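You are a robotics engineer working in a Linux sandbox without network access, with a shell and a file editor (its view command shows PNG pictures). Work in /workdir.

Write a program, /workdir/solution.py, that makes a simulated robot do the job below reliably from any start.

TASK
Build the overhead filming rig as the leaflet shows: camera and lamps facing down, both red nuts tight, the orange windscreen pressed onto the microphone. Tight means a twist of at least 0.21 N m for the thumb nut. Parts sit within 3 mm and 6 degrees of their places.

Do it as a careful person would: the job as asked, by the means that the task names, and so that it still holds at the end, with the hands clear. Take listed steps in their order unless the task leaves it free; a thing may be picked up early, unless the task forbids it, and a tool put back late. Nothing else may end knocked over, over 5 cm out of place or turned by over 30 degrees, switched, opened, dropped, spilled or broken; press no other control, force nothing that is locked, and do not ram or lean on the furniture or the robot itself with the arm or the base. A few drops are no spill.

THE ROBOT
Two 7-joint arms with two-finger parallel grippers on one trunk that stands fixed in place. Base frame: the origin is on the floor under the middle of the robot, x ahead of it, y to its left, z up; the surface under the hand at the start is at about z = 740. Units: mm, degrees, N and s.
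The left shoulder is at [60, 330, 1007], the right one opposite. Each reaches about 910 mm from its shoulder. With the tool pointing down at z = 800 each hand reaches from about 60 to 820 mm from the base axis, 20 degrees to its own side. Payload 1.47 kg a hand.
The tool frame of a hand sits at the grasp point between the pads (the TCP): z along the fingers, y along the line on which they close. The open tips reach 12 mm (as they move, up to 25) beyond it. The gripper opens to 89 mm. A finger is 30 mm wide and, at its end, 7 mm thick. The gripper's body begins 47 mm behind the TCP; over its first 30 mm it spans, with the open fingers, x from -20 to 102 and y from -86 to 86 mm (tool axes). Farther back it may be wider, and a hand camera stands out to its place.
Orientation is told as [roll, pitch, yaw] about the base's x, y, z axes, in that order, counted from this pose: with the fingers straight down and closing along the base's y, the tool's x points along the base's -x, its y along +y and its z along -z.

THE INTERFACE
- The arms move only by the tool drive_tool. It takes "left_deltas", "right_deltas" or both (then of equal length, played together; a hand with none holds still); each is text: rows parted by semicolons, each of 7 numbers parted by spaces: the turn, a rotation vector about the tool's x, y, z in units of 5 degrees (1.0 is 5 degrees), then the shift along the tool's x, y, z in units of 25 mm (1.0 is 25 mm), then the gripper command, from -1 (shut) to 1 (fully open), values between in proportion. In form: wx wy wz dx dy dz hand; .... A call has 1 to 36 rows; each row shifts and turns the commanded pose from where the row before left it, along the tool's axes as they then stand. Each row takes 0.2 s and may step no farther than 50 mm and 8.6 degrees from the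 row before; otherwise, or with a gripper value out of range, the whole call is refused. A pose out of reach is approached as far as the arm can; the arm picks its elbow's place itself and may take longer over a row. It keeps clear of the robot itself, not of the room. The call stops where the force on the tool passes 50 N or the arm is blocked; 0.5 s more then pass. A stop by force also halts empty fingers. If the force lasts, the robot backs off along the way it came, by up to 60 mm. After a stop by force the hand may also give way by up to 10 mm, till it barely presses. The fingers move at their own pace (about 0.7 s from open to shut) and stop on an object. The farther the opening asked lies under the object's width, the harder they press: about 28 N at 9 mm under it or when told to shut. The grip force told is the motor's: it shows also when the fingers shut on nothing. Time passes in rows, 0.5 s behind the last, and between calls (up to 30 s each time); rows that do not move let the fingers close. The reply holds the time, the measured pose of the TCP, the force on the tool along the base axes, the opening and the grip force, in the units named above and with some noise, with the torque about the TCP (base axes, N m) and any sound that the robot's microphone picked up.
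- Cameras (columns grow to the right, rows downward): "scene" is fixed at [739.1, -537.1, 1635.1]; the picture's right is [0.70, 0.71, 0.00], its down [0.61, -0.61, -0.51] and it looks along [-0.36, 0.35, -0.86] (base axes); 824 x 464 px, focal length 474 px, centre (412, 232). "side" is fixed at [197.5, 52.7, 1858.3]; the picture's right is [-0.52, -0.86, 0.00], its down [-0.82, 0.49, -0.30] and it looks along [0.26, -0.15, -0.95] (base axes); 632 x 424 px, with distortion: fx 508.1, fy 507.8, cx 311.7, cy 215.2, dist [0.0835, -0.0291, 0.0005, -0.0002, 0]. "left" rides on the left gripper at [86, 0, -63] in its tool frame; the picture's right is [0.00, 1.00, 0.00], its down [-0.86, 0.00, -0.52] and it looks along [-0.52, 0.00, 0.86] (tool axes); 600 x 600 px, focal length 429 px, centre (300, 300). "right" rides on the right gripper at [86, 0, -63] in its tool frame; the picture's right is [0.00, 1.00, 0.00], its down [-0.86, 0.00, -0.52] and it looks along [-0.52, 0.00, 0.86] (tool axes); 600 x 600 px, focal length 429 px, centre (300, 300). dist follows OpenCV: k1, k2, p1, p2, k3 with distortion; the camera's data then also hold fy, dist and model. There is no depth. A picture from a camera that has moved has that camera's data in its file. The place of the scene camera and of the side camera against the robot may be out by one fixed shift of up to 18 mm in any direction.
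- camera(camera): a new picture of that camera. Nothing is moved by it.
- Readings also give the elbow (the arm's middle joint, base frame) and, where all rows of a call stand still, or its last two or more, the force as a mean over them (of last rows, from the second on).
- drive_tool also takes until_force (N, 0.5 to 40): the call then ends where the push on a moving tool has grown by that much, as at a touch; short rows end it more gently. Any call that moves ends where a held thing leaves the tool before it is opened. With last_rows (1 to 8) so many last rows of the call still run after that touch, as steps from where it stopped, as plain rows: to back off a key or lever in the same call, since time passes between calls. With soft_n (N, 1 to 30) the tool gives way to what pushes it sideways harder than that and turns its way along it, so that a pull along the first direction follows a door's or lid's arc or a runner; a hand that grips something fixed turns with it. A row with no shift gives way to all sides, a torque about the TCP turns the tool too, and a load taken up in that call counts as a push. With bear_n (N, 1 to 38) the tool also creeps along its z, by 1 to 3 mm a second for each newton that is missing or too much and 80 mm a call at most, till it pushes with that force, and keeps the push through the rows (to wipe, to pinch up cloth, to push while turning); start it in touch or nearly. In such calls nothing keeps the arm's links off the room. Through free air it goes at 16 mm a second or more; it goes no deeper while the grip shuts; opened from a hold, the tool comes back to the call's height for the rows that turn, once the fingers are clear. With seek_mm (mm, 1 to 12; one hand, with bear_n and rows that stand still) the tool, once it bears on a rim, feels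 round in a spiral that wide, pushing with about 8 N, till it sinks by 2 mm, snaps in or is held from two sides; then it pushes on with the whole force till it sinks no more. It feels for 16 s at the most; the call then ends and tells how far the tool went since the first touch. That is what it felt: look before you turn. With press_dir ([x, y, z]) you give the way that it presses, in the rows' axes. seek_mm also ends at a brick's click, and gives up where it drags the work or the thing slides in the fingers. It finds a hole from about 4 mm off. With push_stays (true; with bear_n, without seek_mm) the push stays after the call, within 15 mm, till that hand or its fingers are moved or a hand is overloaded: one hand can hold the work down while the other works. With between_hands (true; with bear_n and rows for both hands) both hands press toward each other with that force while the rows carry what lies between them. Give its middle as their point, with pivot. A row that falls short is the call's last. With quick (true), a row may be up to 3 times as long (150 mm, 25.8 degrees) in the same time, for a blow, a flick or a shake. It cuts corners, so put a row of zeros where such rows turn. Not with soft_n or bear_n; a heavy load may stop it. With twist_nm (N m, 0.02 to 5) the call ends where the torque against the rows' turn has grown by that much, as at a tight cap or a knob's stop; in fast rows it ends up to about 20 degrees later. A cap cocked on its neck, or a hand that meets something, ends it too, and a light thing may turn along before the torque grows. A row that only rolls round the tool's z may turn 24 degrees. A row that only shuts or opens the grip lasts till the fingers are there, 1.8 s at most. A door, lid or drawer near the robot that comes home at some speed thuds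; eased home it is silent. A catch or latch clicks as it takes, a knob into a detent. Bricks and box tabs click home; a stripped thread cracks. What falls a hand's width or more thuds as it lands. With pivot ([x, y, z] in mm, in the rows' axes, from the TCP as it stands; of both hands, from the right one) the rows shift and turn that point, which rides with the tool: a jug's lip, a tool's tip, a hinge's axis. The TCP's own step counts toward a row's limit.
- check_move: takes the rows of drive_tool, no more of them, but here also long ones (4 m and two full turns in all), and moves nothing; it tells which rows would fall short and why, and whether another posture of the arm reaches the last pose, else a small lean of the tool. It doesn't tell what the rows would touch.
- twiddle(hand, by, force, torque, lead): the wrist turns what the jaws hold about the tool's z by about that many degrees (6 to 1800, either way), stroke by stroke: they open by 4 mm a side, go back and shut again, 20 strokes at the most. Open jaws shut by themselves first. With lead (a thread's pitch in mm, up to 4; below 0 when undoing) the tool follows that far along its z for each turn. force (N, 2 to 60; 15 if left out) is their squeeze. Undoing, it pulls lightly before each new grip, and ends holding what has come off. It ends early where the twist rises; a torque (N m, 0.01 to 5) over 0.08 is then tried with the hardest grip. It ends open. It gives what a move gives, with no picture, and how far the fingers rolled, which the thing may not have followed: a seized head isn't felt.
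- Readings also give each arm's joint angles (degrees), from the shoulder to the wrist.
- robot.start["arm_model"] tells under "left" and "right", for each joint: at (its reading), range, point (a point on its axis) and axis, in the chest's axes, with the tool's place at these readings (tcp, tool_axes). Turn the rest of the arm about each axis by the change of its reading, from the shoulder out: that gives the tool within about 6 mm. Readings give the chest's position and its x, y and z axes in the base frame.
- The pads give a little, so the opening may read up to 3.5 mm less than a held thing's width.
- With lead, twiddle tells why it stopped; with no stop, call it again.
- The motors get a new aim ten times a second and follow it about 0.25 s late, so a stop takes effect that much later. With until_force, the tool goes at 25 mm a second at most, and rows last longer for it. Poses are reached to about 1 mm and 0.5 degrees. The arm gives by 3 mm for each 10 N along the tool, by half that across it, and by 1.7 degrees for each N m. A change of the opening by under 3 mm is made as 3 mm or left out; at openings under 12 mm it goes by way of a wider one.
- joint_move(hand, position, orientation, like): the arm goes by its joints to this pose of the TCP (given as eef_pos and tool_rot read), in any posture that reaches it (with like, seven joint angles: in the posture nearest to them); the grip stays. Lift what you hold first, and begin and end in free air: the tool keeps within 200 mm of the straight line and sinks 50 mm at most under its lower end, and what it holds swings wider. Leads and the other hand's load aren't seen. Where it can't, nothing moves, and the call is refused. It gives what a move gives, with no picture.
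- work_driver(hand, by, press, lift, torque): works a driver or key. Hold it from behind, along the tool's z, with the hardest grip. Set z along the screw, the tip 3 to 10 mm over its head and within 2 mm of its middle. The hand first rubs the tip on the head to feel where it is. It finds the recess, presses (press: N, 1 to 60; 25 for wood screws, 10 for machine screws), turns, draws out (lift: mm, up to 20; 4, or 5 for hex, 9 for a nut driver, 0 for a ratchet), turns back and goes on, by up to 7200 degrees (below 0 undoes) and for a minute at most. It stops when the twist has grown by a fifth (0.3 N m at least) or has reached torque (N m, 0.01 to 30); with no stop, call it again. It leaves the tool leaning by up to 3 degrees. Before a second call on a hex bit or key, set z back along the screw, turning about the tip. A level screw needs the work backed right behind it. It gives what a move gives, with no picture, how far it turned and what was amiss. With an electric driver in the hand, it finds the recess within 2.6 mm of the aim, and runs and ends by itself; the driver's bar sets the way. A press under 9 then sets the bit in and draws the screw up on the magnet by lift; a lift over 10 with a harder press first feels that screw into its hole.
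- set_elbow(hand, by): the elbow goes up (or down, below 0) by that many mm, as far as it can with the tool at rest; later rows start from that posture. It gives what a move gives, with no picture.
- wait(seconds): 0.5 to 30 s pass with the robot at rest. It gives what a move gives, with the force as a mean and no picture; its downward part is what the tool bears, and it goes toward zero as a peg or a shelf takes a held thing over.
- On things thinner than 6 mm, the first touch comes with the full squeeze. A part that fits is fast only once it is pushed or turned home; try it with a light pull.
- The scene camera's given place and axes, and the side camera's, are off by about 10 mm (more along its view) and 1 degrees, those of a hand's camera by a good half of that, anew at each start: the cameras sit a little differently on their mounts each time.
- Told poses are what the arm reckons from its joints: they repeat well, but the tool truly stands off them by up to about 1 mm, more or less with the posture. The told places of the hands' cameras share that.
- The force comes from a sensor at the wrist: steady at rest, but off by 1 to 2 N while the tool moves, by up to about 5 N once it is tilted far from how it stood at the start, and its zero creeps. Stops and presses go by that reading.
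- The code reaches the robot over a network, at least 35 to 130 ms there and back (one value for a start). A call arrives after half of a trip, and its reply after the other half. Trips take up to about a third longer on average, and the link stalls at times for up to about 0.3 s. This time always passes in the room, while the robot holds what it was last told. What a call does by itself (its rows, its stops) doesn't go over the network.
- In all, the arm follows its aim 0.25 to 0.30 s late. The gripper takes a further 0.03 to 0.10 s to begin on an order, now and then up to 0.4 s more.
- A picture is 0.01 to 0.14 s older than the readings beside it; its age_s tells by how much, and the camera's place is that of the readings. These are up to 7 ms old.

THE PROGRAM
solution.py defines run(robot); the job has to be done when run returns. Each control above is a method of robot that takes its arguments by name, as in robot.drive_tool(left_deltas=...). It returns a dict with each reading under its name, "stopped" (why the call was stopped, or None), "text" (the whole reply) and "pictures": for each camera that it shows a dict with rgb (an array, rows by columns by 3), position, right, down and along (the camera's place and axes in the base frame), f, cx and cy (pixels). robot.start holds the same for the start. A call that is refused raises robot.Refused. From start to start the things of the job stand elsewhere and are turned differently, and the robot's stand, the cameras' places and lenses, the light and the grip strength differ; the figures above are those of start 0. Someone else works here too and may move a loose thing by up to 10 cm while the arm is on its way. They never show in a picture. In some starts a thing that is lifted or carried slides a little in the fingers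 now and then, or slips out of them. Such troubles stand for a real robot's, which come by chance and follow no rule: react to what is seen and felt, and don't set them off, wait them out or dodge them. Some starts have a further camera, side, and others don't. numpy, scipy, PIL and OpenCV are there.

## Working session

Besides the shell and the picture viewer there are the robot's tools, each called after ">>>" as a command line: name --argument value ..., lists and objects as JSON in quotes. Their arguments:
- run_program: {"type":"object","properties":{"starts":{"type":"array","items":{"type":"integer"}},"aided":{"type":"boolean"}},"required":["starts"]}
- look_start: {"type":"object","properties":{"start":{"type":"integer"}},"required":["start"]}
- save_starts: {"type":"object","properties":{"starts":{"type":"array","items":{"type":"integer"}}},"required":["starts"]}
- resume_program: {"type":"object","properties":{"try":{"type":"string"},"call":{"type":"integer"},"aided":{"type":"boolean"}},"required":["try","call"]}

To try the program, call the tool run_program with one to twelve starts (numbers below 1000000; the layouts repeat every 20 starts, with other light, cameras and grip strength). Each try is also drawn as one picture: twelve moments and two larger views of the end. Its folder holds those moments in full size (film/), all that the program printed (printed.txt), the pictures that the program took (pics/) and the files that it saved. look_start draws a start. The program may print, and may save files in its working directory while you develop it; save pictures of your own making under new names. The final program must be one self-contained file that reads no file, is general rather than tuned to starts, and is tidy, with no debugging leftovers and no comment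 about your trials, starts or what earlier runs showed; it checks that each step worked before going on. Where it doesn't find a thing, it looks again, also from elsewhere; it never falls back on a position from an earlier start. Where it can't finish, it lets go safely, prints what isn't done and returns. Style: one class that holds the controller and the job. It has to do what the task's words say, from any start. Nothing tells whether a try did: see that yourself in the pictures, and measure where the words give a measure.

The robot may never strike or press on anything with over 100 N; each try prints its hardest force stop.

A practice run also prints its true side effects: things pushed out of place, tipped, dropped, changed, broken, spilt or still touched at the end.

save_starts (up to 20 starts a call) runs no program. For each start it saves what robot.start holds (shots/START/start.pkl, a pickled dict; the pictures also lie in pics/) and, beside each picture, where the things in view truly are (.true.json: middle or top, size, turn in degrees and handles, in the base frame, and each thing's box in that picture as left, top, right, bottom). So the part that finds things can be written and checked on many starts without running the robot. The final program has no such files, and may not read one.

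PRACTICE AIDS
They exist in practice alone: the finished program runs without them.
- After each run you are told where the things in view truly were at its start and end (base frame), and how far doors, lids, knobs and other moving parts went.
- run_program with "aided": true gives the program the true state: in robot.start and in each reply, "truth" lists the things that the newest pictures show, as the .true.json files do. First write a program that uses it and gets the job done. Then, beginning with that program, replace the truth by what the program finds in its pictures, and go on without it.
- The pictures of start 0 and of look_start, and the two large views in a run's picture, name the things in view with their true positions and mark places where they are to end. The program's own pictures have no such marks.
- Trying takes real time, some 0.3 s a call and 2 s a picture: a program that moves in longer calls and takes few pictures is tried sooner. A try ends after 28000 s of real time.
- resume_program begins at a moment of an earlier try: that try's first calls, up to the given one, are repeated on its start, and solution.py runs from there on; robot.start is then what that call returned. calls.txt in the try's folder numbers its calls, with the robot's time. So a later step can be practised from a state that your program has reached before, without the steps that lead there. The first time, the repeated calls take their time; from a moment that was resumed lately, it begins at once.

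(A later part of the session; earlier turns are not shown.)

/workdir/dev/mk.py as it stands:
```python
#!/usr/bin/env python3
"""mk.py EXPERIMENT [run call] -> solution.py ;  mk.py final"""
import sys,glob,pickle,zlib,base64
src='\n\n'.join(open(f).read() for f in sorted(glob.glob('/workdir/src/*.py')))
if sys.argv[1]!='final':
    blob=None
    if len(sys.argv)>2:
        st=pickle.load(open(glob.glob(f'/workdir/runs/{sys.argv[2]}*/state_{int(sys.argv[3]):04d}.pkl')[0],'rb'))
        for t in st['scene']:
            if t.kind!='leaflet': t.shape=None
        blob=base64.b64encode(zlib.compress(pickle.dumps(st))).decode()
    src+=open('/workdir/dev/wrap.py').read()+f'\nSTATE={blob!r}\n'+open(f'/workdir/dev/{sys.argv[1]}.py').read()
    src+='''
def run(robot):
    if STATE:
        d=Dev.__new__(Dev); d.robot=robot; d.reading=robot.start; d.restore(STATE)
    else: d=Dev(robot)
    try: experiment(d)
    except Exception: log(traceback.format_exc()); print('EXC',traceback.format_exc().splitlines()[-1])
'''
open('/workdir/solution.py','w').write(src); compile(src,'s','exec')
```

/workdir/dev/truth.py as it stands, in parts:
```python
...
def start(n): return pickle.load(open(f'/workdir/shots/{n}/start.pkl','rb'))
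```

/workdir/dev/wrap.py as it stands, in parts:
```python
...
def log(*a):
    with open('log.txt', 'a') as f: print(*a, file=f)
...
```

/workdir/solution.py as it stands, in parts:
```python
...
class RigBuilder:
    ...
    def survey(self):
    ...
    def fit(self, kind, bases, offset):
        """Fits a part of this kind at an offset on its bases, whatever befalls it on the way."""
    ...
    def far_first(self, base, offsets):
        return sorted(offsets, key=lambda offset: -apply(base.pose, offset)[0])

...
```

View /workdir/v/leaf_all.png

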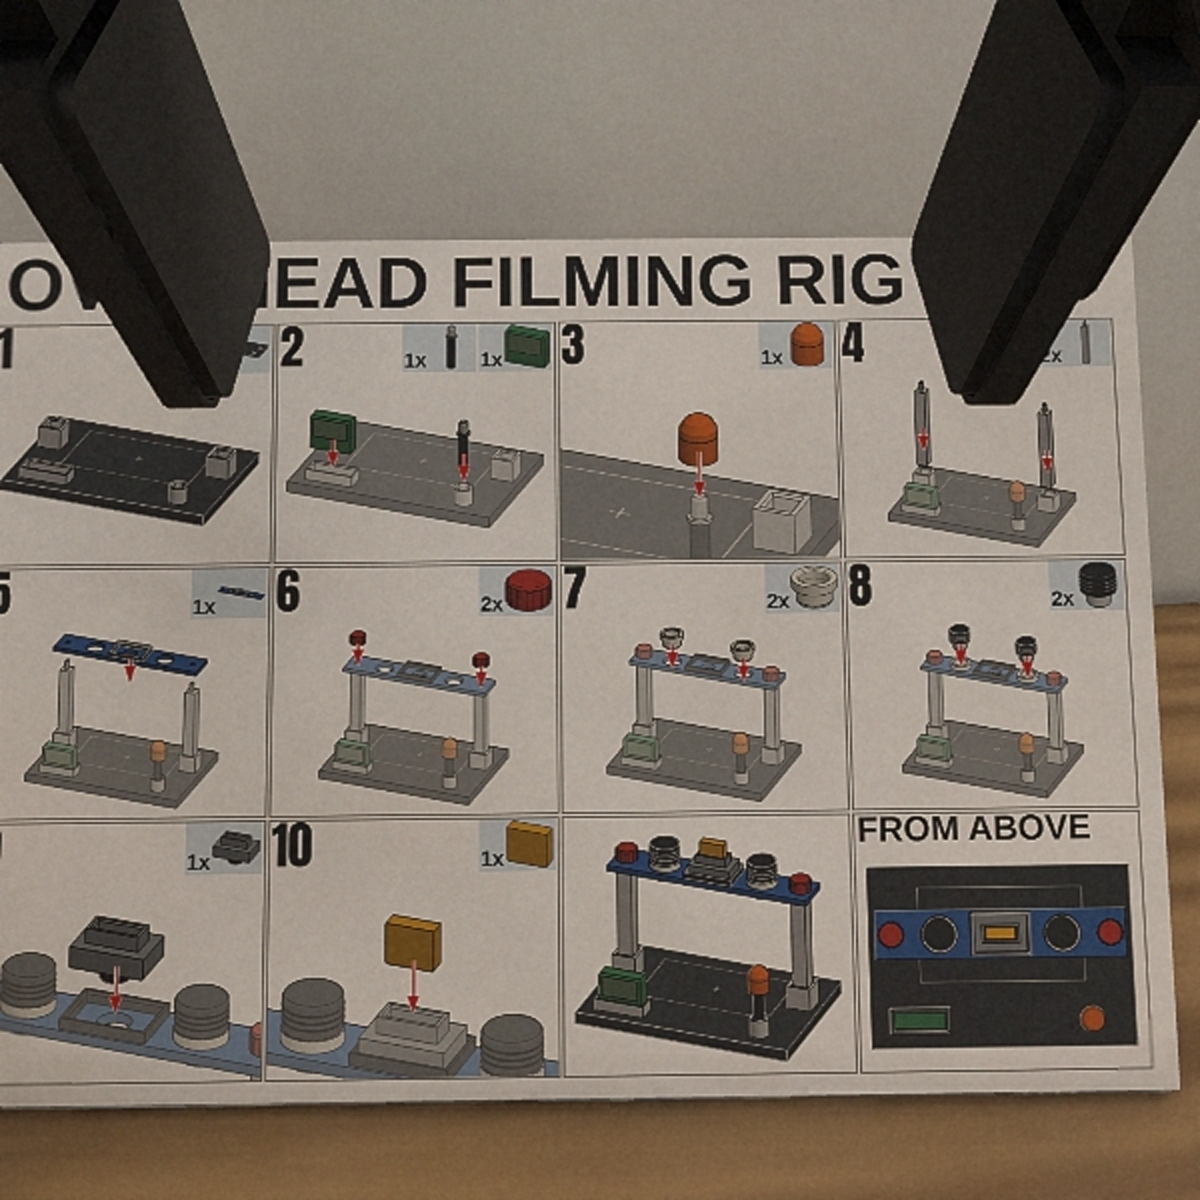

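View /workdir/runs/036_start217/film.png

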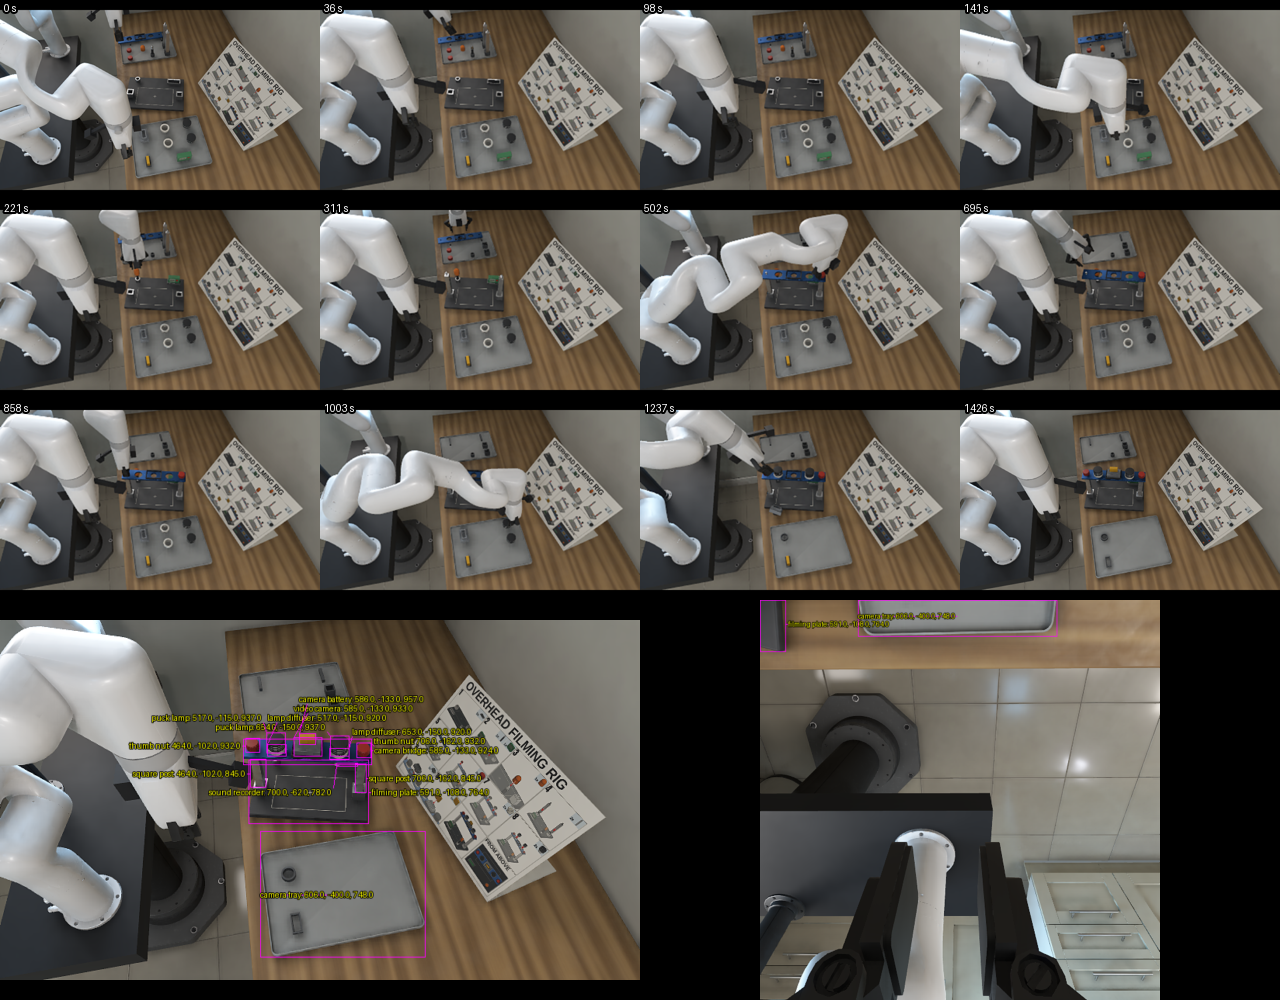

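>>> run_program --starts '[3017,41003,52010,7018,88019,123401,250006,377714,460012,599902,730015,999997]'

```text
start 3017: the program ran to its end; ended at 970 s after 618 calls; force stops 0; side effects: none; picture: runs/037_start3017/film.png
truly, at the start (base frame, mm): filming plate middle [591.0, -108.0, 764.0], turned 166.0 degrees; camera bridge middle [566.0, 339.0, 764.0], turned 1.0 degrees; square post middle [710.0, 242.0, 833.0], turned -89.0 degrees; lamp diffuser middle [600.0, -325.0, 756.0], turned -89.0 degrees; puck lamp middle [705.0, -324.0, 764.0], turned -89.0 degrees; square post middle [711.0, 177.0, 833.0], turned -89.0 degrees; lamp diffuser middle [601.0, -400.0, 756.0], turned -89.0 degrees; puck lamp middle [706.0, -399.0, 764.0], turned -89.0 degrees; video camera middle [500.0, -346.0, 765.0], turned -89.0 degrees; camera battery middle [501.0, -461.0, 759.0], turned -89.0 degrees; sound recorder middle [654.0, -475.0, 770.0], turned 1.0 degrees; microphone middle [621.0, 175.0, 784.0], turned -89.0 degrees; thumb nut middle [484.0, 243.0, 752.0], turned -89.0 degrees; thumb nut middle [486.0, 175.0, 752.0], turned -89.0 degrees; microphone windscreen middle [570.0, 240.0, 761.0], turned -89.0 degrees; camera tray middle [606.0, -400.0, 748.0], turned -89.0 degrees
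truly, at the end (base frame, mm): filming plate middle [591.0, -108.0, 764.0], turned 166.0 degrees; camera bridge middle [585.0, -133.0, 924.0], turned 166.0 degrees; square post middle [464.0, -102.0, 845.0], turned -15.0 degrees; lamp diffuser middle [654.0, -150.0, 920.0], turned -59.0 degrees; puck lamp middle [654.0, -149.0, 937.0], turned -162.0 degrees; square post middle [706.0, -163.0, 845.0], turned -16.0 degrees; lamp diffuser middle [518.0, -116.0, 920.0], turned -104.0 degrees; puck lamp middle [518.0, -116.0, 937.0], turned -14.0 degrees; video camera middle [586.0, -133.0, 933.0], turned -14.0 degrees; camera battery middle [586.0, -132.0, 957.0], turned -14.0 degrees; sound recorder middle [700.0, -63.0, 782.0], turned -14.0 degrees; microphone middle [511.0, -16.0, 796.0], turned -14.0 degrees; thumb nut middle [464.0, -102.0, 932.0], turned -136.0 degrees; thumb nut middle [706.0, -163.0, 932.0], turned -135.0 degrees; microphone windscreen middle [511.0, -16.0, 836.0], turned -171.0 degrees; camera tray middle [606.0, -400.0, 748.0], turned -89.0 degrees
The rig is built.

start 41003: the program ran to its end; ended at 1199 s after 729 calls; force stops 0; side effects: none; picture: runs/037_start41003/film.png
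truly, at the start (base frame, mm): filming plate middle [633.0, 75.0, 764.0], turned -178.0 degrees; camera bridge middle [496.0, 448.0, 764.0], turned -10.0 degrees; square post middle [542.0, 342.0, 833.0], turned -91.0 degrees; lamp diffuser middle [451.0, -206.0, 756.0], turned -90.0 degrees; puck lamp middle [556.0, -206.0, 764.0], turned -90.0 degrees; square post middle [541.0, 277.0, 833.0], turned -91.0 degrees; lamp diffuser middle [451.0, -281.0, 756.0], turned -90.0 degrees; puck lamp middle [556.0, -281.0, 764.0], turned -90.0 degrees; video camera middle [351.0, -227.0, 765.0], turned -90.0 degrees; camera battery middle [351.0, -342.0, 759.0], turned -90.0 degrees; sound recorder middle [504.0, -356.0, 770.0], turned 0.0 degrees; microphone middle [451.0, 278.0, 784.0], turned -91.0 degrees; thumb nut middle [317.0, 350.0, 752.0], turned -91.0 degrees; thumb nut middle [316.0, 282.0, 752.0], turned -91.0 degrees; microphone windscreen middle [402.0, 344.0, 761.0], turned -91.0 degrees; camera tray middle [456.0, -281.0, 748.0], turned -90.0 degrees
truly, at the end (base frame, mm): filming plate middle [633.0, 75.0, 764.0], turned -178.0 degrees; camera bridge middle [634.0, 50.0, 924.0], turned -177.0 degrees; square post middle [510.0, 45.0, 845.0], turned -179.0 degrees; lamp diffuser middle [705.0, 53.0, 920.0], turned -12.0 degrees; puck lamp middle [705.0, 54.0, 937.0], turned -132.0 degrees; square post middle [759.0, 55.0, 845.0], turned 1.0 degrees; lamp diffuser middle [565.0, 46.0, 920.0], turned -12.0 degrees; puck lamp middle [565.0, 47.0, 937.0], turned -24.0 degrees; video camera middle [635.0, 50.0, 933.0], turned 3.0 degrees; camera battery middle [635.0, 50.0, 957.0], turned 2.0 degrees; sound recorder middle [726.0, 148.0, 782.0], turned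 2.0 degrees; microphone middle [531.0, 141.0, 796.0], turned -146.0 degrees; thumb nut middle [510.0, 45.0, 932.0], turned -146.0 degrees; thumb nut middle [759.0, 55.0, 932.0], turned 15.0 degrees; microphone windscreen middle [531.0, 141.0, 836.0], turned -177.0 degrees; frame tray middle [433.0, 363.0, 754.0], turned -91.0 degrees
Trying again, as the lamp is no longer where it was.
The rig is built.

start 52010: the program ran to its end; ended at 1081 s after 661 calls; force stops 0; side effects: none; picture: runs/037_start52010/film.png
truly, at the start (base frame, mm): filming plate middle [624.0, 115.0, 764.0], turned -179.0 degrees; camera bridge middle [586.0, 502.0, 764.0], turned -9.0 degrees; square post middle [599.0, 378.0, 833.0], turned -92.0 degrees; lamp diffuser middle [487.0, -187.0, 756.0], turned -87.0 degrees; puck lamp middle [592.0, -182.0, 764.0], turned -87.0 degrees; square post middle [597.0, 313.0, 833.0], turned -92.0 degrees; lamp diffuser middle [491.0, -262.0, 756.0], turned -87.0 degrees; puck lamp middle [596.0, -257.0, 764.0], turned -87.0 degrees; video camera middle [388.0, -211.0, 765.0], turned -87.0 degrees; camera battery middle [393.0, -326.0, 759.0], turned -87.0 degrees; sound recorder middle [547.0, -334.0, 770.0], turned 3.0 degrees; microphone middle [507.0, 317.0, 784.0], turned -92.0 degrees; thumb nut middle [375.0, 392.0, 752.0], turned -92.0 degrees; thumb nut middle [372.0, 324.0, 752.0], turned -92.0 degrees; microphone windscreen middle [459.0, 384.0, 761.0], turned -92.0 degrees; camera tray middle [496.0, -262.0, 748.0], turned -87.0 degrees
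truly, at the end (base frame, mm): filming plate middle [624.0, 115.0, 764.0], turned -179.0 degrees; camera bridge middle [624.0, 90.0, 924.0], turned -179.0 degrees; square post middle [499.0, 87.0, 845.0], turned 90.0 degrees; lamp diffuser middle [695.0, 93.0, 920.0], turned -10.0 degrees; puck lamp middle [695.0, 93.0, 937.0], turned -14.0 degrees; square post middle [749.0, 92.0, 845.0], turned -90.0 degrees; lamp diffuser middle [554.0, 89.0, 920.0], turned -41.0 degrees; puck lamp middle [554.0, 89.0, 937.0], turned 168.0 degrees; video camera middle [625.0, 90.0, 933.0], turned 1.0 degrees; camera battery middle [625.0, 90.0, 957.0], turned 1.0 degrees; sound recorder middle [718.0, 187.0, 782.0], turned 1.0 degrees; microphone middle [522.0, 182.0, 796.0], turned -14.0 degrees; thumb nut middle [499.0, 87.0, 932.0], turned -19.0 degrees; thumb nut middle [749.0, 92.0, 932.0], turned 129.0 degrees; microphone windscreen middle [522.0, 182.0, 836.0], turned -90.0 degrees; frame tray middle [490.0, 402.0, 754.0], turned -92.0 degrees
The rig is built.

start 7018: the program ran to its end; ended at 1298 s after 797 calls; force stops 0; side effects: none; picture: runs/037_start7018/film.png
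truly, at the start (base frame, mm): filming plate middle [652.0, 74.0, 764.0], turned 7.0 degrees; camera bridge middle [575.0, 453.0, 763.0], turned 178.0 degrees; square post middle [727.0, 320.0, 833.0], turned -90.0 degrees; lamp diffuser middle [594.0, -254.0, 756.0], turned -88.0 degrees; puck lamp middle [698.0, -250.0, 764.0], turned -88.0 degrees; square post middle [727.0, 255.0, 833.0], turned -90.0 degrees; lamp diffuser middle [596.0, -329.0, 756.0], turned -88.0 degrees; puck lamp middle [701.0, -325.0, 764.0], turned -88.0 degrees; video camera middle [494.0, -277.0, 765.0], turned -88.0 degrees; camera battery middle [498.0, -392.0, 759.0], turned -88.0 degrees; sound recorder middle [651.0, -402.0, 770.0], turned 2.0 degrees; microphone middle [637.0, 256.0, 784.0], turned -90.0 degrees; thumb nut middle [502.0, 327.0, 752.0], turned -90.0 degrees; thumb nut middle [502.0, 259.0, 752.0], turned -90.0 degrees; microphone windscreen middle [587.0, 321.0, 761.0], turned -90.0 degrees; camera tray middle [601.0, -328.0, 748.0], turned -88.0 degrees
truly, at the end (base frame, mm): filming plate middle [652.0, 74.0, 764.0], turned 7.0 degrees; camera bridge middle [650.0, 99.0, 924.0], turned 7.0 degrees; square post middle [525.0, 83.0, 845.0], turned -174.0 degrees; lamp diffuser middle [719.0, 108.0, 920.0], turned -6.0 degrees; puck lamp middle [720.0, 109.0, 937.0], turned -6.0 degrees; square post middle [773.0, 114.0, 845.0], turned -84.0 degrees; lamp diffuser middle [581.0, 90.0, 920.0], turned -110.0 degrees; puck lamp middle [581.0, 90.0, 937.0], turned 10.0 degrees; video camera middle [650.0, 99.0, 933.0], turned -173.0 degrees; camera battery middle [650.0, 100.0, 957.0], turned 8.0 degrees; sound recorder middle [567.0, -7.0, 782.0], turned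 7.0 degrees; microphone middle [760.0, 17.0, 796.0], turned -156.0 degrees; thumb nut middle [525.0, 83.0, 932.0], turned 155.0 degrees; thumb nut middle [773.0, 114.0, 932.0], turned -56.0 degrees; microphone windscreen middle [760.0, 18.0, 837.0], turned 172.0 degrees; camera tray middle [601.0, -328.0, 748.0], turned -88.0 degrees
Trying again, as the post slipped in the fingers.
The rig is built.

start 88019: the program ran to its end; ended at 973 s after 581 calls; force stops 0; side effects: none; picture: runs/037_start88019/film.png
truly, at the start (base frame, mm): filming plate middle [626.0, -27.0, 764.0], turned -94.0 degrees; camera bridge middle [683.0, 398.0, 763.0], turned 13.0 degrees; square post middle [702.0, 260.0, 833.0], turned -90.0 degrees; lamp diffuser middle [600.0, -256.0, 756.0], turned -89.0 degrees; puck lamp middle [705.0, -255.0, 764.0], turned -89.0 degrees; square post middle [702.0, 195.0, 833.0], turned -90.0 degrees; lamp diffuser middle [600.0, -331.0, 756.0], turned -89.0 degrees; puck lamp middle [705.0, -330.0, 764.0], turned -89.0 degrees; video camera middle [500.0, -277.0, 765.0], turned -89.0 degrees; camera battery middle [501.0, -392.0, 759.0], turned -89.0 degrees; sound recorder middle [654.0, -406.0, 770.0], turned 1.0 degrees; microphone middle [612.0, 195.0, 784.0], turned -90.0 degrees; thumb nut middle [477.0, 264.0, 752.0], turned -90.0 degrees; thumb nut middle [477.0, 196.0, 752.0], turned -90.0 degrees; microphone windscreen middle [562.0, 259.0, 761.0], turned -90.0 degrees; camera tray middle [605.0, -331.0, 748.0], turned -89.0 degrees
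truly, at the end (base frame, mm): filming plate middle [626.0, -27.0, 764.0], turned -94.0 degrees; camera bridge middle [651.0, -29.0, 924.0], turned 86.0 degrees; square post middle [642.0, -153.0, 845.0], turned -6.0 degrees; lamp diffuser middle [656.0, 42.0, 920.0], turned -4.0 degrees; puck lamp middle [656.0, 42.0, 937.0], turned -125.0 degrees; square post middle [659.0, 96.0, 845.0], turned -95.0 degrees; lamp diffuser middle [647.0, -99.0, 920.0], turned -79.0 degrees; puck lamp middle [647.0, -99.0, 937.0], turned -37.0 degrees; video camera middle [652.0, -28.0, 933.0], turned -94.0 degrees; camera battery middle [652.0, -28.0, 957.0], turned 86.0 degrees; sound recorder middle [563.0, 73.0, 782.0], turned 86.0 degrees; microphone middle [548.0, -121.0, 796.0], turned 177.0 degrees; thumb nut middle [642.0, -153.0, 932.0], turned 127.0 degrees; thumb nut middle [660.0, 96.0, 932.0], turned -158.0 degrees; microphone windscreen middle [548.0, -121.0, 837.0], turned 101.0 degrees; camera tray middle [605.0, -331.0, 748.0], turned -89.0 degrees
The rig is built.

start 123401: the program ran to its end; ended at 914 s after 607 calls; force stops 0; side effects: none; picture: runs/037_start123401/film.png
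truly, at the start (base frame, mm): filming plate middle [535.0, 110.0, 764.0], turned -6.0 degrees; camera bridge middle [489.0, 567.0, 761.0], turned -40.0 degrees; square post middle [648.0, 418.0, 833.0], turned -89.0 degrees; lamp diffuser middle [544.0, -87.0, 756.0], turned -88.0 degrees; puck lamp middle [649.0, -84.0, 764.0], turned -88.0 degrees; square post middle [649.0, 353.0, 833.0], turned -89.0 degrees; lamp diffuser middle [546.0, -162.0, 756.0], turned -88.0 degrees; puck lamp middle [651.0, -159.0, 764.0], turned -88.0 degrees; video camera middle [445.0, -110.0, 765.0], turned -88.0 degrees; camera battery middle [448.0, -225.0, 759.0], turned -88.0 degrees; sound recorder middle [601.0, -235.0, 770.0], turned 2.0 degrees; microphone middle [559.0, 351.0, 784.0], turned -89.0 degrees; thumb nut middle [423.0, 418.0, 752.0], turned -89.0 degrees; thumb nut middle [424.0, 350.0, 752.0], turned -89.0 degrees; microphone windscreen middle [508.0, 415.0, 761.0], turned -89.0 degrees; camera tray middle [551.0, -162.0, 748.0], turned -88.0 degrees
truly, at the end (base frame, mm): filming plate middle [535.0, 110.0, 764.0], turned -6.0 degrees; camera bridge middle [538.0, 135.0, 924.0], turned 174.0 degrees; square post middle [413.0, 148.0, 845.0], turned -98.0 degrees; lamp diffuser middle [608.0, 128.0, 920.0], turned -154.0 degrees; puck lamp middle [609.0, 128.0, 937.0], turned -111.0 degrees; square post middle [662.0, 121.0, 845.0], turned 173.0 degrees; lamp diffuser middle [469.0, 143.0, 920.0], turned -65.0 degrees; puck lamp middle [469.0, 143.0, 937.0], turned 68.0 degrees; video camera middle [539.0, 135.0, 933.0], turned 174.0 degrees; camera battery middle [539.0, 135.0, 957.0], turned 174.0 degrees; sound recorder middle [433.0, 51.0, 782.0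], turned -6.0 degrees; microphone middle [626.0, 29.0, 796.0], turned -171.0 degrees; thumb nut middle [413.0, 149.0, 932.0], turned 7.0 degrees; thumb nut middle [662.0, 122.0, 932.0], turned -67.0 degrees; microphone windscreen middle [626.0, 29.0, 836.0], turned -94.0 degrees; frame tray middle [537.0, 436.0, 754.0], turned -89.0 degrees
The rig is built.

start 250006: the program ran to its end; ended at 1066 s after 777 calls; force stops 0; side effects: none; picture: runs/037_start250006/film.png
truly, at the start (base frame, mm): filming plate middle [543.0, -91.0, 764.0], turned 1.0 degrees; camera bridge middle [628.0, 309.0, 763.0], turned -30.0 degrees; square post middle [667.0, 167.0, 833.0], turned -94.0 degrees; lamp diffuser middle [542.0, -275.0, 756.0], turned -89.0 degrees; puck lamp middle [646.0, -273.0, 764.0], turned -89.0 degrees; square post middle [663.0, 103.0, 833.0], turned -94.0 degrees; lamp diffuser middle [543.0, -350.0, 756.0], turned -89.0 degrees; puck lamp middle [648.0, -348.0, 764.0], turned -89.0 degrees; video camera middle [442.0, -296.0, 765.0], turned -89.0 degrees; camera battery middle [444.0, -411.0, 759.0], turned -89.0 degrees; sound recorder middle [597.0, -424.0, 770.0], turned 1.0 degrees; microphone middle [573.0, 108.0, 784.0], turned -94.0 degrees; thumb nut middle [442.0, 186.0, 752.0], turned -94.0 degrees; thumb nut middle [438.0, 118.0, 752.0], turned -94.0 degrees; microphone windscreen middle [527.0, 176.0, 761.0], turned -94.0 degrees; camera tray middle [548.0, -350.0, 748.0], turned -89.0 degrees
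truly, at the end (base frame, mm): filming plate middle [543.0, -91.0, 764.0], turned 1.0 degrees; camera bridge middle [543.0, -66.0, 924.0], turned -179.0 degrees; square post middle [418.0, -68.0, 845.0], turned -179.0 degrees; lamp diffuser middle [614.0, -66.0, 920.0], turned -74.0 degrees; puck lamp middle [614.0, -66.0, 937.0], turned 165.0 degrees; square post middle [668.0, -65.0, 845.0], turned -90.0 degrees; lamp diffuser middle [474.0, -67.0, 920.0], turned -118.0 degrees; puck lamp middle [474.0, -67.0, 937.0], turned 44.0 degrees; video camera middle [544.0, -66.0, 933.0], turned -179.0 degrees; camera battery middle [544.0, -66.0, 957.0], turned 1.0 degrees; sound recorder middle [448.0, -162.0, 782.0], turned 1.0 degrees; microphone middle [644.0, -160.0, 796.0], turned 180.0 degrees; thumb nut middle [418.0, -68.0, 932.0], turned -96.0 degrees; thumb nut middle [668.0, -65.0, 932.0], turned 175.0 degrees; microphone windscreen middle [644.0, -160.0, 837.0], turned -49.0 degrees; camera tray middle [548.0, -350.0, 748.0], turned -89.0 degrees
Trying again, as the nut does not get tight.
The rig is built.

start 377714: the program ran to its end; ended at 1235 s after 746 calls; force stops 0; side effects: none; picture: runs/037_start377714/film.png
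truly, at the start (base frame, mm): filming plate middle [443.0, 30.0, 764.0], turned -83.0 degrees; camera bridge middle [548.0, 417.0, 763.0], turned 179.0 degrees; square post middle [563.0, 313.0, 833.0], turned -99.0 degrees; lamp diffuser middle [441.0, -225.0, 756.0], turned -86.0 degrees; puck lamp middle [546.0, -218.0, 764.0], turned -86.0 degrees; square post middle [554.0, 249.0, 833.0], turned -99.0 degrees; lamp diffuser middle [445.0, -299.0, 756.0], turned -86.0 degrees; puck lamp middle [550.0, -293.0, 764.0], turned -86.0 degrees; video camera middle [342.0, -251.0, 765.0], turned -86.0 degrees; camera battery middle [349.0, -366.0, 759.0], turned -86.0 degrees; sound recorder middle [503.0, -371.0, 770.0], turned 4.0 degrees; microphone middle [465.0, 262.0, 784.0], turned -99.0 degrees; thumb nut middle [342.0, 352.0, 752.0], turned -99.0 degrees; thumb nut middle [331.0, 285.0, 752.0], turned -99.0 degrees; microphone windscreen middle [425.0, 334.0, 761.0], turned -99.0 degrees; camera tray middle [450.0, -299.0, 748.0], turned -86.0 degrees
truly, at the end (base frame, mm): filming plate middle [443.0, 30.0, 764.0], turned -84.0 degrees; camera bridge middle [468.0, 32.0, 924.0], turned 97.0 degrees; square post middle [454.0, 157.0, 845.0], turned -175.0 degrees; lamp diffuser middle [476.0, -37.0, 920.0], turned -79.0 degrees; puck lamp middle [477.0, -37.0, 937.0], turned -124.0 degrees; square post middle [482.0, -91.0, 845.0], turned -175.0 degrees; lamp diffuser middle [460.0, 102.0, 920.0], turned 57.0 degrees; puck lamp middle [460.0, 102.0, 937.0], turned -75.0 degrees; video camera middle [468.0, 32.0, 933.0], turned -83.0 degrees; camera battery middle [468.0, 33.0, 957.0], turned 97.0 degrees; sound recorder middle [363.0, 117.0, 782.0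], turned -83.0 degrees; microphone middle [384.0, -77.0, 796.0], turned -172.0 degrees; thumb nut middle [454.0, 157.0, 932.0], turned 142.0 degrees; thumb nut middle [482.0, -91.0, 932.0], turned -123.0 degrees; microphone windscreen middle [384.0, -77.0, 836.0], turned -152.0 degrees; frame tray middle [459.0, 351.0, 754.0], turned -99.0 degrees
Trying again, as the recorder slipped in the fingers.
The rig is built.

start 460012: the program ran to its end; ended at 1212 s after 784 calls; force stops 0; side effects: none; picture: runs/037_start460012/film.png
truly, at the start (base frame, mm): filming plate middle [585.0, -38.0, 764.0], turned -94.0 degrees; camera bridge middle [523.0, 399.0, 763.0], turned -24.0 degrees; square post middle [655.0, 263.0, 833.0], turned -92.0 degrees; lamp diffuser middle [553.0, -274.0, 756.0], turned -92.0 degrees; puck lamp middle [658.0, -278.0, 764.0], turned -92.0 degrees; square post middle [653.0, 198.0, 833.0], turned -92.0 degrees; lamp diffuser middle [550.0, -349.0, 756.0], turned -92.0 degrees; puck lamp middle [655.0, -353.0, 764.0], turned -92.0 degrees; video camera middle [453.0, -290.0, 765.0], turned -92.0 degrees; camera battery middle [448.0, -405.0, 759.0], turned -92.0 degrees; sound recorder middle [601.0, -426.0, 770.0], turned -2.0 degrees; microphone middle [563.0, 201.0, 784.0], turned -92.0 degrees; thumb nut middle [430.0, 275.0, 752.0], turned -92.0 degrees; thumb nut middle [428.0, 207.0, 752.0], turned -92.0 degrees; microphone windscreen middle [515.0, 268.0, 761.0], turned -92.0 degrees; camera tray middle [555.0, -349.0, 748.0], turned -92.0 degrees
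truly, at the end (base frame, mm): filming plate middle [585.0, -38.0, 764.0], turned -94.0 degrees; camera bridge middle [612.0, -40.0, 925.0], turned -94.0 degrees; square post middle [602.0, -164.0, 845.0], turned -5.0 degrees; lamp diffuser middle [617.0, 30.0, 920.0], turned 24.0 degrees; puck lamp middle [618.0, 30.0, 937.0], turned -142.0 degrees; square post middle [620.0, 84.0, 845.0], turned -95.0 degrees; lamp diffuser middle [607.0, -110.0, 920.0], turned -111.0 degrees; puck lamp middle [608.0, -110.0, 937.0], turned -136.0 degrees; video camera middle [612.0, -40.0, 933.0], turned -94.0 degrees; camera battery middle [613.0, -39.0, 957.0], turned 86.0 degrees; sound recorder middle [522.0, 62.0, 782.0], turned 86.0 degrees; microphone middle [508.0, -132.0, 796.0], turned -89.0 degrees; thumb nut middle [602.0, -164.0, 932.0], turned 118.0 degrees; thumb nut middle [621.0, 84.0, 932.0], turned -115.0 degrees; microphone windscreen middle [508.0, -132.0, 836.0], turned 144.0 degrees; camera tray middle [555.0, -349.0, 748.0], turned -92.0 degrees
Trying again, as the microphone slipped in the fingers.
Trying again, as the lamp slipped in the fingers.
The rig is built.

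start 599902: the program ran to its end; ended at 890 s after 614 calls; force stops 0; side effects: none; picture: runs/037_start599902/film.png
truly, at the start (base frame, mm): filming plate middle [574.0, 115.0, 764.0], turned 83.0 degrees; camera bridge middle [566.0, 500.0, 764.0], turned -1.0 degrees; square post middle [675.0, 414.0, 833.0], turned -91.0 degrees; lamp diffuser middle [554.0, -131.0, 756.0], turned -91.0 degrees; puck lamp middle [659.0, -133.0, 764.0], turned -91.0 degrees; square post middle [675.0, 349.0, 833.0], turned -91.0 degrees; lamp diffuser middle [553.0, -206.0, 756.0], turned -91.0 degrees; puck lamp middle [658.0, -208.0, 764.0], turned -91.0 degrees; video camera middle [454.0, -150.0, 765.0], turned -91.0 degrees; camera battery middle [452.0, -265.0, 759.0], turned -91.0 degrees; sound recorder middle [605.0, -282.0, 770.0], turned -1.0 degrees; microphone middle [585.0, 350.0, 784.0], turned -91.0 degrees; thumb nut middle [450.0, 421.0, 752.0], turned -91.0 degrees; thumb nut middle [450.0, 353.0, 752.0], turned -91.0 degrees; microphone windscreen middle [535.0, 415.0, 761.0], turned -91.0 degrees; camera tray middle [558.0, -206.0, 748.0], turned -91.0 degrees
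truly, at the end (base frame, mm): filming plate middle [574.0, 115.0, 764.0], turned 83.0 degrees; camera bridge middle [549.0, 119.0, 924.0], turned -97.0 degrees; square post middle [533.0, -5.0, 845.0], turned 171.0 degrees; lamp diffuser middle [559.0, 189.0, 920.0], turned -9.0 degrees; puck lamp middle [559.0, 189.0, 937.0], turned -100.0 degrees; square post middle [565.0, 243.0, 845.0], turned -99.0 degrees; lamp diffuser middle [541.0, 50.0, 920.0], turned -54.0 degrees; puck lamp middle [541.0, 50.0, 937.0], turned -25.0 degrees; video camera middle [550.0, 119.0, 933.0], turned -97.0 degrees; camera battery middle [550.0, 119.0, 957.0], turned -98.0 degrees; sound recorder middle [631.0, 12.0, 782.0], turned 83.0 degrees; microphone middle [656.0, 206.0, 796.0], turned -142.0 degrees; thumb nut middle [533.0, -5.0, 932.0], turned -115.0 degrees; thumb nut middle [565.0, 243.0, 932.0], turned -99.0 degrees; microphone windscreen middle [656.0, 206.0, 836.0], turned 142.0 degrees; frame tray middle [566.0, 435.0, 754.0], turned -91.0 degrees
The rig is built.

start 730015: the program ran to its end; ended at 1044 s after 724 calls; force stops 0; side effects: none; picture: runs/037_start730015/film.png
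truly, at the start (base frame, mm): filming plate middle [550.0, 72.0, 764.0], turned 6.0 degrees; camera bridge middle [542.0, 455.0, 764.0], turned 10.0 degrees; square post middle [652.0, 335.0, 833.0], turned -97.0 degrees; lamp diffuser middle [541.0, -126.0, 756.0], turned -86.0 degrees; puck lamp middle [646.0, -119.0, 764.0], turned -86.0 degrees; square post middle [643.0, 271.0, 833.0], turned -97.0 degrees; lamp diffuser middle [546.0, -201.0, 756.0], turned -86.0 degrees; puck lamp middle [651.0, -194.0, 764.0], turned -86.0 degrees; video camera middle [443.0, -153.0, 765.0], turned -86.0 degrees; camera battery middle [451.0, -268.0, 759.0], turned -86.0 degrees; sound recorder middle [604.0, -272.0, 770.0], turned 4.0 degrees; microphone middle [554.0, 283.0, 784.0], turned -97.0 degrees; thumb nut middle [429.0, 370.0, 752.0], turned -97.0 degrees; thumb nut middle [420.0, 302.0, 752.0], turned -97.0 degrees; microphone windscreen middle [513.0, 354.0, 761.0], turned -97.0 degrees; camera tray middle [551.0, -201.0, 748.0], turned -86.0 degrees
truly, at the end (base frame, mm): filming plate middle [550.0, 72.0, 764.0], turned 6.0 degrees; camera bridge middle [548.0, 97.0, 924.0], turned -174.0 degrees; square post middle [423.0, 83.0, 845.0], turned -174.0 degrees; lamp diffuser middle [617.0, 105.0, 920.0], turned -116.0 degrees; puck lamp middle [616.0, 105.0, 937.0], turned -142.0 degrees; square post middle [671.0, 111.0, 845.0], turned -174.0 degrees; lamp diffuser middle [478.0, 89.0, 920.0], turned -109.0 degrees; puck lamp middle [479.0, 90.0, 937.0], turned -111.0 degrees; video camera middle [548.0, 97.0, 933.0], turned -174.0 degrees; camera battery middle [548.0, 98.0, 957.0], turned -174.0 degrees; sound recorder middle [463.0, -8.0, 782.0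], turned 6.0 degrees; microphone middle [657.0, 14.0, 796.0], turned 142.0 degrees; thumb nut middle [423.0, 83.0, 932.0], turned 1.0 degrees; thumb nut middle [671.0, 111.0, 932.0], turned -123.0 degrees; microphone windscreen middle [657.0, 14.0, 837.0], turned -46.0 degrees; frame tray middle [545.0, 370.0, 754.0], turned -97.0 degrees
Trying again, as the nut is no longer where it was.
The rig is built.

start 999997: the program ran to its end; ended at 1007 s after 610 calls; force stops 0; side effects: none; picture: runs/037_start999997/film.png
truly, at the start (base frame, mm): filming plate middle [591.0, -108.0, 764.0], turned 166.0 degrees; camera bridge middle [566.0, 339.0, 764.0], turned 1.0 degrees; square post middle [710.0, 242.0, 833.0], turned -89.0 degrees; lamp diffuser middle [600.0, -325.0, 756.0], turned -89.0 degrees; puck lamp middle [705.0, -324.0, 764.0], turned -89.0 degrees; square post middle [711.0, 177.0, 833.0], turned -89.0 degrees; lamp diffuser middle [601.0, -400.0, 756.0], turned -89.0 degrees; puck lamp middle [706.0, -399.0, 764.0], turned -89.0 degrees; video camera middle [500.0, -346.0, 765.0], turned -89.0 degrees; camera battery middle [501.0, -461.0, 759.0], turned -89.0 degrees; sound recorder middle [654.0, -475.0, 770.0], turned 1.0 degrees; microphone middle [621.0, 175.0, 784.0], turned -89.0 degrees; thumb nut middle [484.0, 243.0, 752.0], turned -89.0 degrees; thumb nut middle [486.0, 175.0, 752.0], turned -89.0 degrees; microphone windscreen middle [570.0, 240.0, 761.0], turned -89.0 degrees; camera tray middle [606.0, -400.0, 748.0], turned -89.0 degrees
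truly, at the end (base frame, mm): filming plate middle [591.0, -108.0, 764.0], turned 166.0 degrees; camera bridge middle [585.0, -133.0, 924.0], turned 166.0 degrees; square post middle [464.0, -102.0, 845.0], turned -15.0 degrees; lamp diffuser middle [653.0, -149.0, 920.0], turned -164.0 degrees; puck lamp middle [654.0, -149.0, 937.0], turned -149.0 degrees; square post middle [706.0, -163.0, 845.0], turned -15.0 degrees; lamp diffuser middle [517.0, -115.0, 920.0], turned -88.0 degrees; puck lamp middle [517.0, -115.0, 937.0], turned -60.0 degrees; video camera middle [585.0, -132.0, 933.0], turned -14.0 degrees; camera battery middle [586.0, -132.0, 957.0], turned -14.0 degrees; sound recorder middle [700.0, -63.0, 782.0], turned -14.0 degrees; microphone middle [511.0, -16.0, 796.0], turned -44.0 degrees; thumb nut middle [464.0, -102.0, 932.0], turned -167.0 degrees; thumb nut middle [706.0, -163.0, 932.0], turned 135.0 degrees; microphone windscreen middle [511.0, -16.0, 836.0], turned -148.0 degrees; camera tray middle [606.0, -400.0, 748.0], turned -89.0 degrees
The rig is built.
```

```bash
cd /workdir; cmp solution.py runs/037_start250006/solution.py && echo same; python3 - <<'E'
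import glob,re
# number of slow-turn proofs per try: a proof starts with three waits in a row followed by drives
for d in sorted(glob.glob('/workdir/runs/03[567]_*')):
    L=[l.split() for l in open(d+'/calls.txt') if l[0].isdigit()]
    s=''.join(l[3][0] for l in L)
    m=[(x.start()+1,len(x[1])-1) for x in re.finditer(r'www(d+)(?=www)',s)]
    m=[x for x in m if x[1]>=4]
    print(d.split('/')[-1],len(L),m)
E
```

```text
same
035_start200 577 [(270, 13), (293, 4), (369, 14), (393, 4)]
035_start201 774 [(271, 4), (279, 6), (289, 4), (297, 7), (308, 4), (316, 7), (327, 4), (335, 6), (345, 4), (353, 6), (363, 4), (371, 6), (381, 4), (389, 6), (399, 4), (407, 6), (417, 4), (425, 6), (435, 16), (461, 16), (545, 13), (568, 18)]
035_start202 692 [(317, 17), (344, 5), (421, 4), (429, 6), (439, 4), (447, 6), (457, 4), (465, 6), (475, 13), (498, 18)]
035_start203 752 [(354, 18), (383, 5), (475, 18), (497, 7), (508, 6), (525, 18)]
035_start204 635 [(271, 11), (292, 18), (376, 4), (384, 7), (395, 18), (423, 6)]
035_start205 569 [(261, 4), (269, 6), (279, 4), (293, 5), (370, 6), (386, 8)]
035_start206 704 [(269, 9), (288, 18), (379, 4), (387, 7), (398, 4), (406, 6), (416, 4), (424, 6), (434, 4), (442, 6), (452, 4), (460, 6), (470, 4), (478, 7), (489, 15), (514, 17)]
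035_start207 600 [(276, 18), (305, 4), (382, 14), (406, 15)]
035_start208 572 [(268, 6), (284, 7), (365, 10), (385, 11)]
035_start209 623 [(267, 18), (295, 18), (385, 4), (393, 7), (404, 13), (428, 16)]
036_start210 760 [(363, 18), (385, 6), (395, 6), (412, 6), (485, 4), (493, 6), (503, 18), (531, 18)]
036_start211 568 [(267, 5), (283, 5), (354, 12), (376, 14)]
036_start212 637 [(307, 17), (334, 4), (423, 18), (451, 8)]
036_start213 581 [(270, 16), (296, 4), (379, 8), (397, 8)]
036_start214 655 [(316, 8), (334, 7), (415, 4), (423, 6), (433, 14), (457, 16)]
036_start215 607 [(263, 12), (285, 18), (374, 13), (397, 18)]
036_start216 680 [(268, 18), (296, 4), (380, 18), (408, 4), (416, 7), (427, 7), (444, 4), (452, 7), (463, 8), (481, 18)]
036_start217 864 [(288, 11), (309, 12), (501, 6), (517, 8)]
036_start218 681 [(344, 14), (369, 17), (456, 15), (481, 4)]
036_start219 589 [(273, 9), (292, 10), (385, 16), (412, 4)]
037_start123401 607 [(267, 18), (295, 5), (367, 18), (395, 9)]
037_start250006 777 [(269, 8), (287, 10), (368, 4), (376, 6), (386, 4), (394, 6), (404, 4), (412, 6), (422, 4), (430, 6), (440, 4), (448, 6), (458, 4), (466, 6), (476, 4), (484, 6), (494, 4), (502, 6), (512, 4), (520, 7), (531, 4), (539, 6), (549, 4), (576, 14), (600, 4)]
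037_start3017 618 [(288, 6), (304, 6), (384, 4), (392, 6), (402, 4), (410, 7), (421, 6), (437, 7)]
037_start377714 746 [(421, 11), (442, 13), (528, 13), (551, 15)]
037_start41003 729 [(323, 4), (338, 4), (428, 4), (436, 6), (446, 18), (475, 18)]
037_start460012 784 [(307, 10), (327, 18), (438, 18), (466, 18)]
037_start52010 661 [(315, 10), (335, 12), (415, 4), (429, 4)]
037_start599902 614 [(269, 6), (285, 9), (365, 4), (373, 6), (383, 4), (391, 6), (401, 5), (417, 6)]
037_start7018 797 [(460, 7), (477, 8), (555, 4), (563, 7), (574, 4), (582, 6), (592, 7), (610, 7)]
037_start730015 724 [(264, 4), (272, 6), (282, 4), (290, 6), (300, 4), (308, 7), (319, 4), (327, 6), (337, 18), (365, 18), (478, 4), (486, 6), (496, 4), (504, 6), (514, 7), (531, 18)]
037_start88019 581 [(267, 14), (291, 4), (380, 14), (404, 4)]
037_start999997 610 [(284, 18), (312, 18), (400, 8), (418, 18)]
```

```bash
cd /workdir; cp solution.py bak/final_2200.py; cat > dev/e10.py <<'E'
def experiment(d):
    d.survey(); plate=d.plate
    microphone = d.fit("microphone", [plate], (100, -70, 0)); d.fit("recorder", [plate], (-95, -70, 0)); d.fit("windscreen", [microphone], (0, 0, 63))
    posts = [d.fit("post", [plate], at) for at in d.far_first(plate, [(125, 25, 0), (-125, 25, 0)])]
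    bridge = d.fit("bridge", posts, (0, 0, 160))
    for at in d.far_first(bridge, [(125, 0, 8), (-125, 0, 8)]): d.fit("nut", [bridge], at)
    log('END')
E
python3 dev/mk.py e10
```

```text
(no output)
```

>>> run_program --starts '[250006,201]' --aided true

```text
start 250006: the program ran to its end; ended at 634 s after 427 calls; force stops 0; side effects: none; picture: runs/038_start250006/film.png
truly, at the start (base frame, mm): filming plate middle [543.0, -91.0, 764.0], turned 1.0 degrees; camera bridge middle [628.0, 309.0, 763.0], turned -30.0 degrees; square post middle [667.0, 167.0, 833.0], turned -94.0 degrees; lamp diffuser middle [542.0, -275.0, 756.0], turned -89.0 degrees; puck lamp middle [646.0, -273.0, 764.0], turned -89.0 degrees; square post middle [663.0, 103.0, 833.0], turned -94.0 degrees; lamp diffuser middle [543.0, -350.0, 756.0], turned -89.0 degrees; puck lamp middle [648.0, -348.0, 764.0], turned -89.0 degrees; video camera middle [442.0, -296.0, 765.0], turned -89.0 degrees; camera battery middle [444.0, -411.0, 759.0], turned -89.0 degrees; sound recorder middle [597.0, -424.0, 770.0], turned 1.0 degrees; microphone middle [573.0, 108.0, 784.0], turned -94.0 degrees; thumb nut middle [442.0, 186.0, 752.0], turned -94.0 degrees; thumb nut middle [438.0, 118.0, 752.0], turned -94.0 degrees; microphone windscreen middle [527.0, 176.0, 761.0], turned -94.0 degrees; camera tray middle [548.0, -350.0, 748.0], turned -89.0 degrees
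truly, at the end (base frame, mm): filming plate middle [543.0, -91.0, 764.0], turned 1.0 degrees; camera bridge middle [543.0, -67.0, 924.0], turned -179.0 degrees; square post middle [418.0, -68.0, 845.0], turned 179.0 degrees; lamp diffuser middle [542.0, -275.0, 756.0], turned -89.0 degrees; puck lamp middle [646.0, -273.0, 764.0], turned -89.0 degrees; square post middle [668.0, -65.0, 845.0], turned -91.0 degrees; lamp diffuser middle [543.0, -350.0, 756.0], turned -89.0 degrees; puck lamp middle [648.0, -348.0, 764.0], turned -89.0 degrees; video camera middle [442.0, -296.0, 765.0], turned -89.0 degrees; camera battery middle [444.0, -411.0, 759.0], turned -89.0 degrees; sound recorder middle [449.0, -163.0, 782.0], turned 1.0 degrees; microphone middle [644.0, -160.0, 796.0], turned -164.0 degrees; thumb nut middle [418.0, -68.0, 932.0], turned -81.0 degrees; thumb nut middle [668.0, -65.0, 932.0], turned 175.0 degrees; microphone windscreen middle [644.0, -160.0, 837.0], turned -49.0 degrees; frame tray middle [558.0, 194.0, 754.0], turned -94.0 degrees

start 201: the program ran to its end; ended at 683 s after 463 calls; force stops 0; side effects: none; picture: runs/038_start201/film.png
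truly, at the start (base frame, mm): filming plate middle [535.0, 109.0, 764.0], turned -6.0 degrees; camera bridge middle [489.0, 567.0, 761.0], turned -40.0 degrees; square post middle [648.0, 418.0, 833.0], turned -89.0 degrees; lamp diffuser middle [544.0, -87.0, 756.0], turned -88.0 degrees; puck lamp middle [649.0, -84.0, 764.0], turned -88.0 degrees; square post middle [649.0, 353.0, 833.0], turned -89.0 degrees; lamp diffuser middle [546.0, -162.0, 756.0], turned -88.0 degrees; puck lamp middle [651.0, -159.0, 764.0], turned -88.0 degrees; video camera middle [445.0, -110.0, 765.0], turned -88.0 degrees; camera battery middle [448.0, -225.0, 759.0], turned -88.0 degrees; sound recorder middle [601.0, -236.0, 770.0], turned 2.0 degrees; microphone middle [559.0, 351.0, 784.0], turned -89.0 degrees; thumb nut middle [423.0, 418.0, 752.0], turned -89.0 degrees; thumb nut middle [424.0, 350.0, 752.0], turned -89.0 degrees; microphone windscreen middle [508.0, 415.0, 761.0], turned -89.0 degrees; camera tray middle [551.0, -162.0, 748.0], turned -88.0 degrees
truly, at the end (base frame, mm): filming plate middle [535.0, 109.0, 764.0], turned -6.0 degrees; camera bridge middle [538.0, 134.0, 924.0], turned -6.0 degrees; square post middle [413.0, 148.0, 845.0], turned 172.0 degrees; lamp diffuser middle [544.0, -87.0, 756.0], turned -88.0 degrees; puck lamp middle [649.0, -84.0, 764.0], turned -88.0 degrees; square post middle [662.0, 121.0, 845.0], turned 173.0 degrees; lamp diffuser middle [546.0, -162.0, 756.0], turned -88.0 degrees; puck lamp middle [651.0, -159.0, 764.0], turned -88.0 degrees; video camera middle [445.0, -110.0, 765.0], turned -88.0 degrees; camera battery middle [448.0, -225.0, 759.0], turned -88.0 degrees; sound recorder middle [433.0, 50.0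, 782.0], turned -6.0 degrees; microphone middle [627.0, 29.0, 796.0], turned 24.0 degrees; thumb nut middle [413.0, 148.0, 932.0], turned -143.0 degrees; thumb nut middle [662.0, 121.0, 932.0], turned -113.0 degrees; microphone windscreen middle [627.0, 29.0, 836.0], turned 69.0 degrees; frame tray middle [537.0, 435.0, 754.0], turned -89.0 degrees
```

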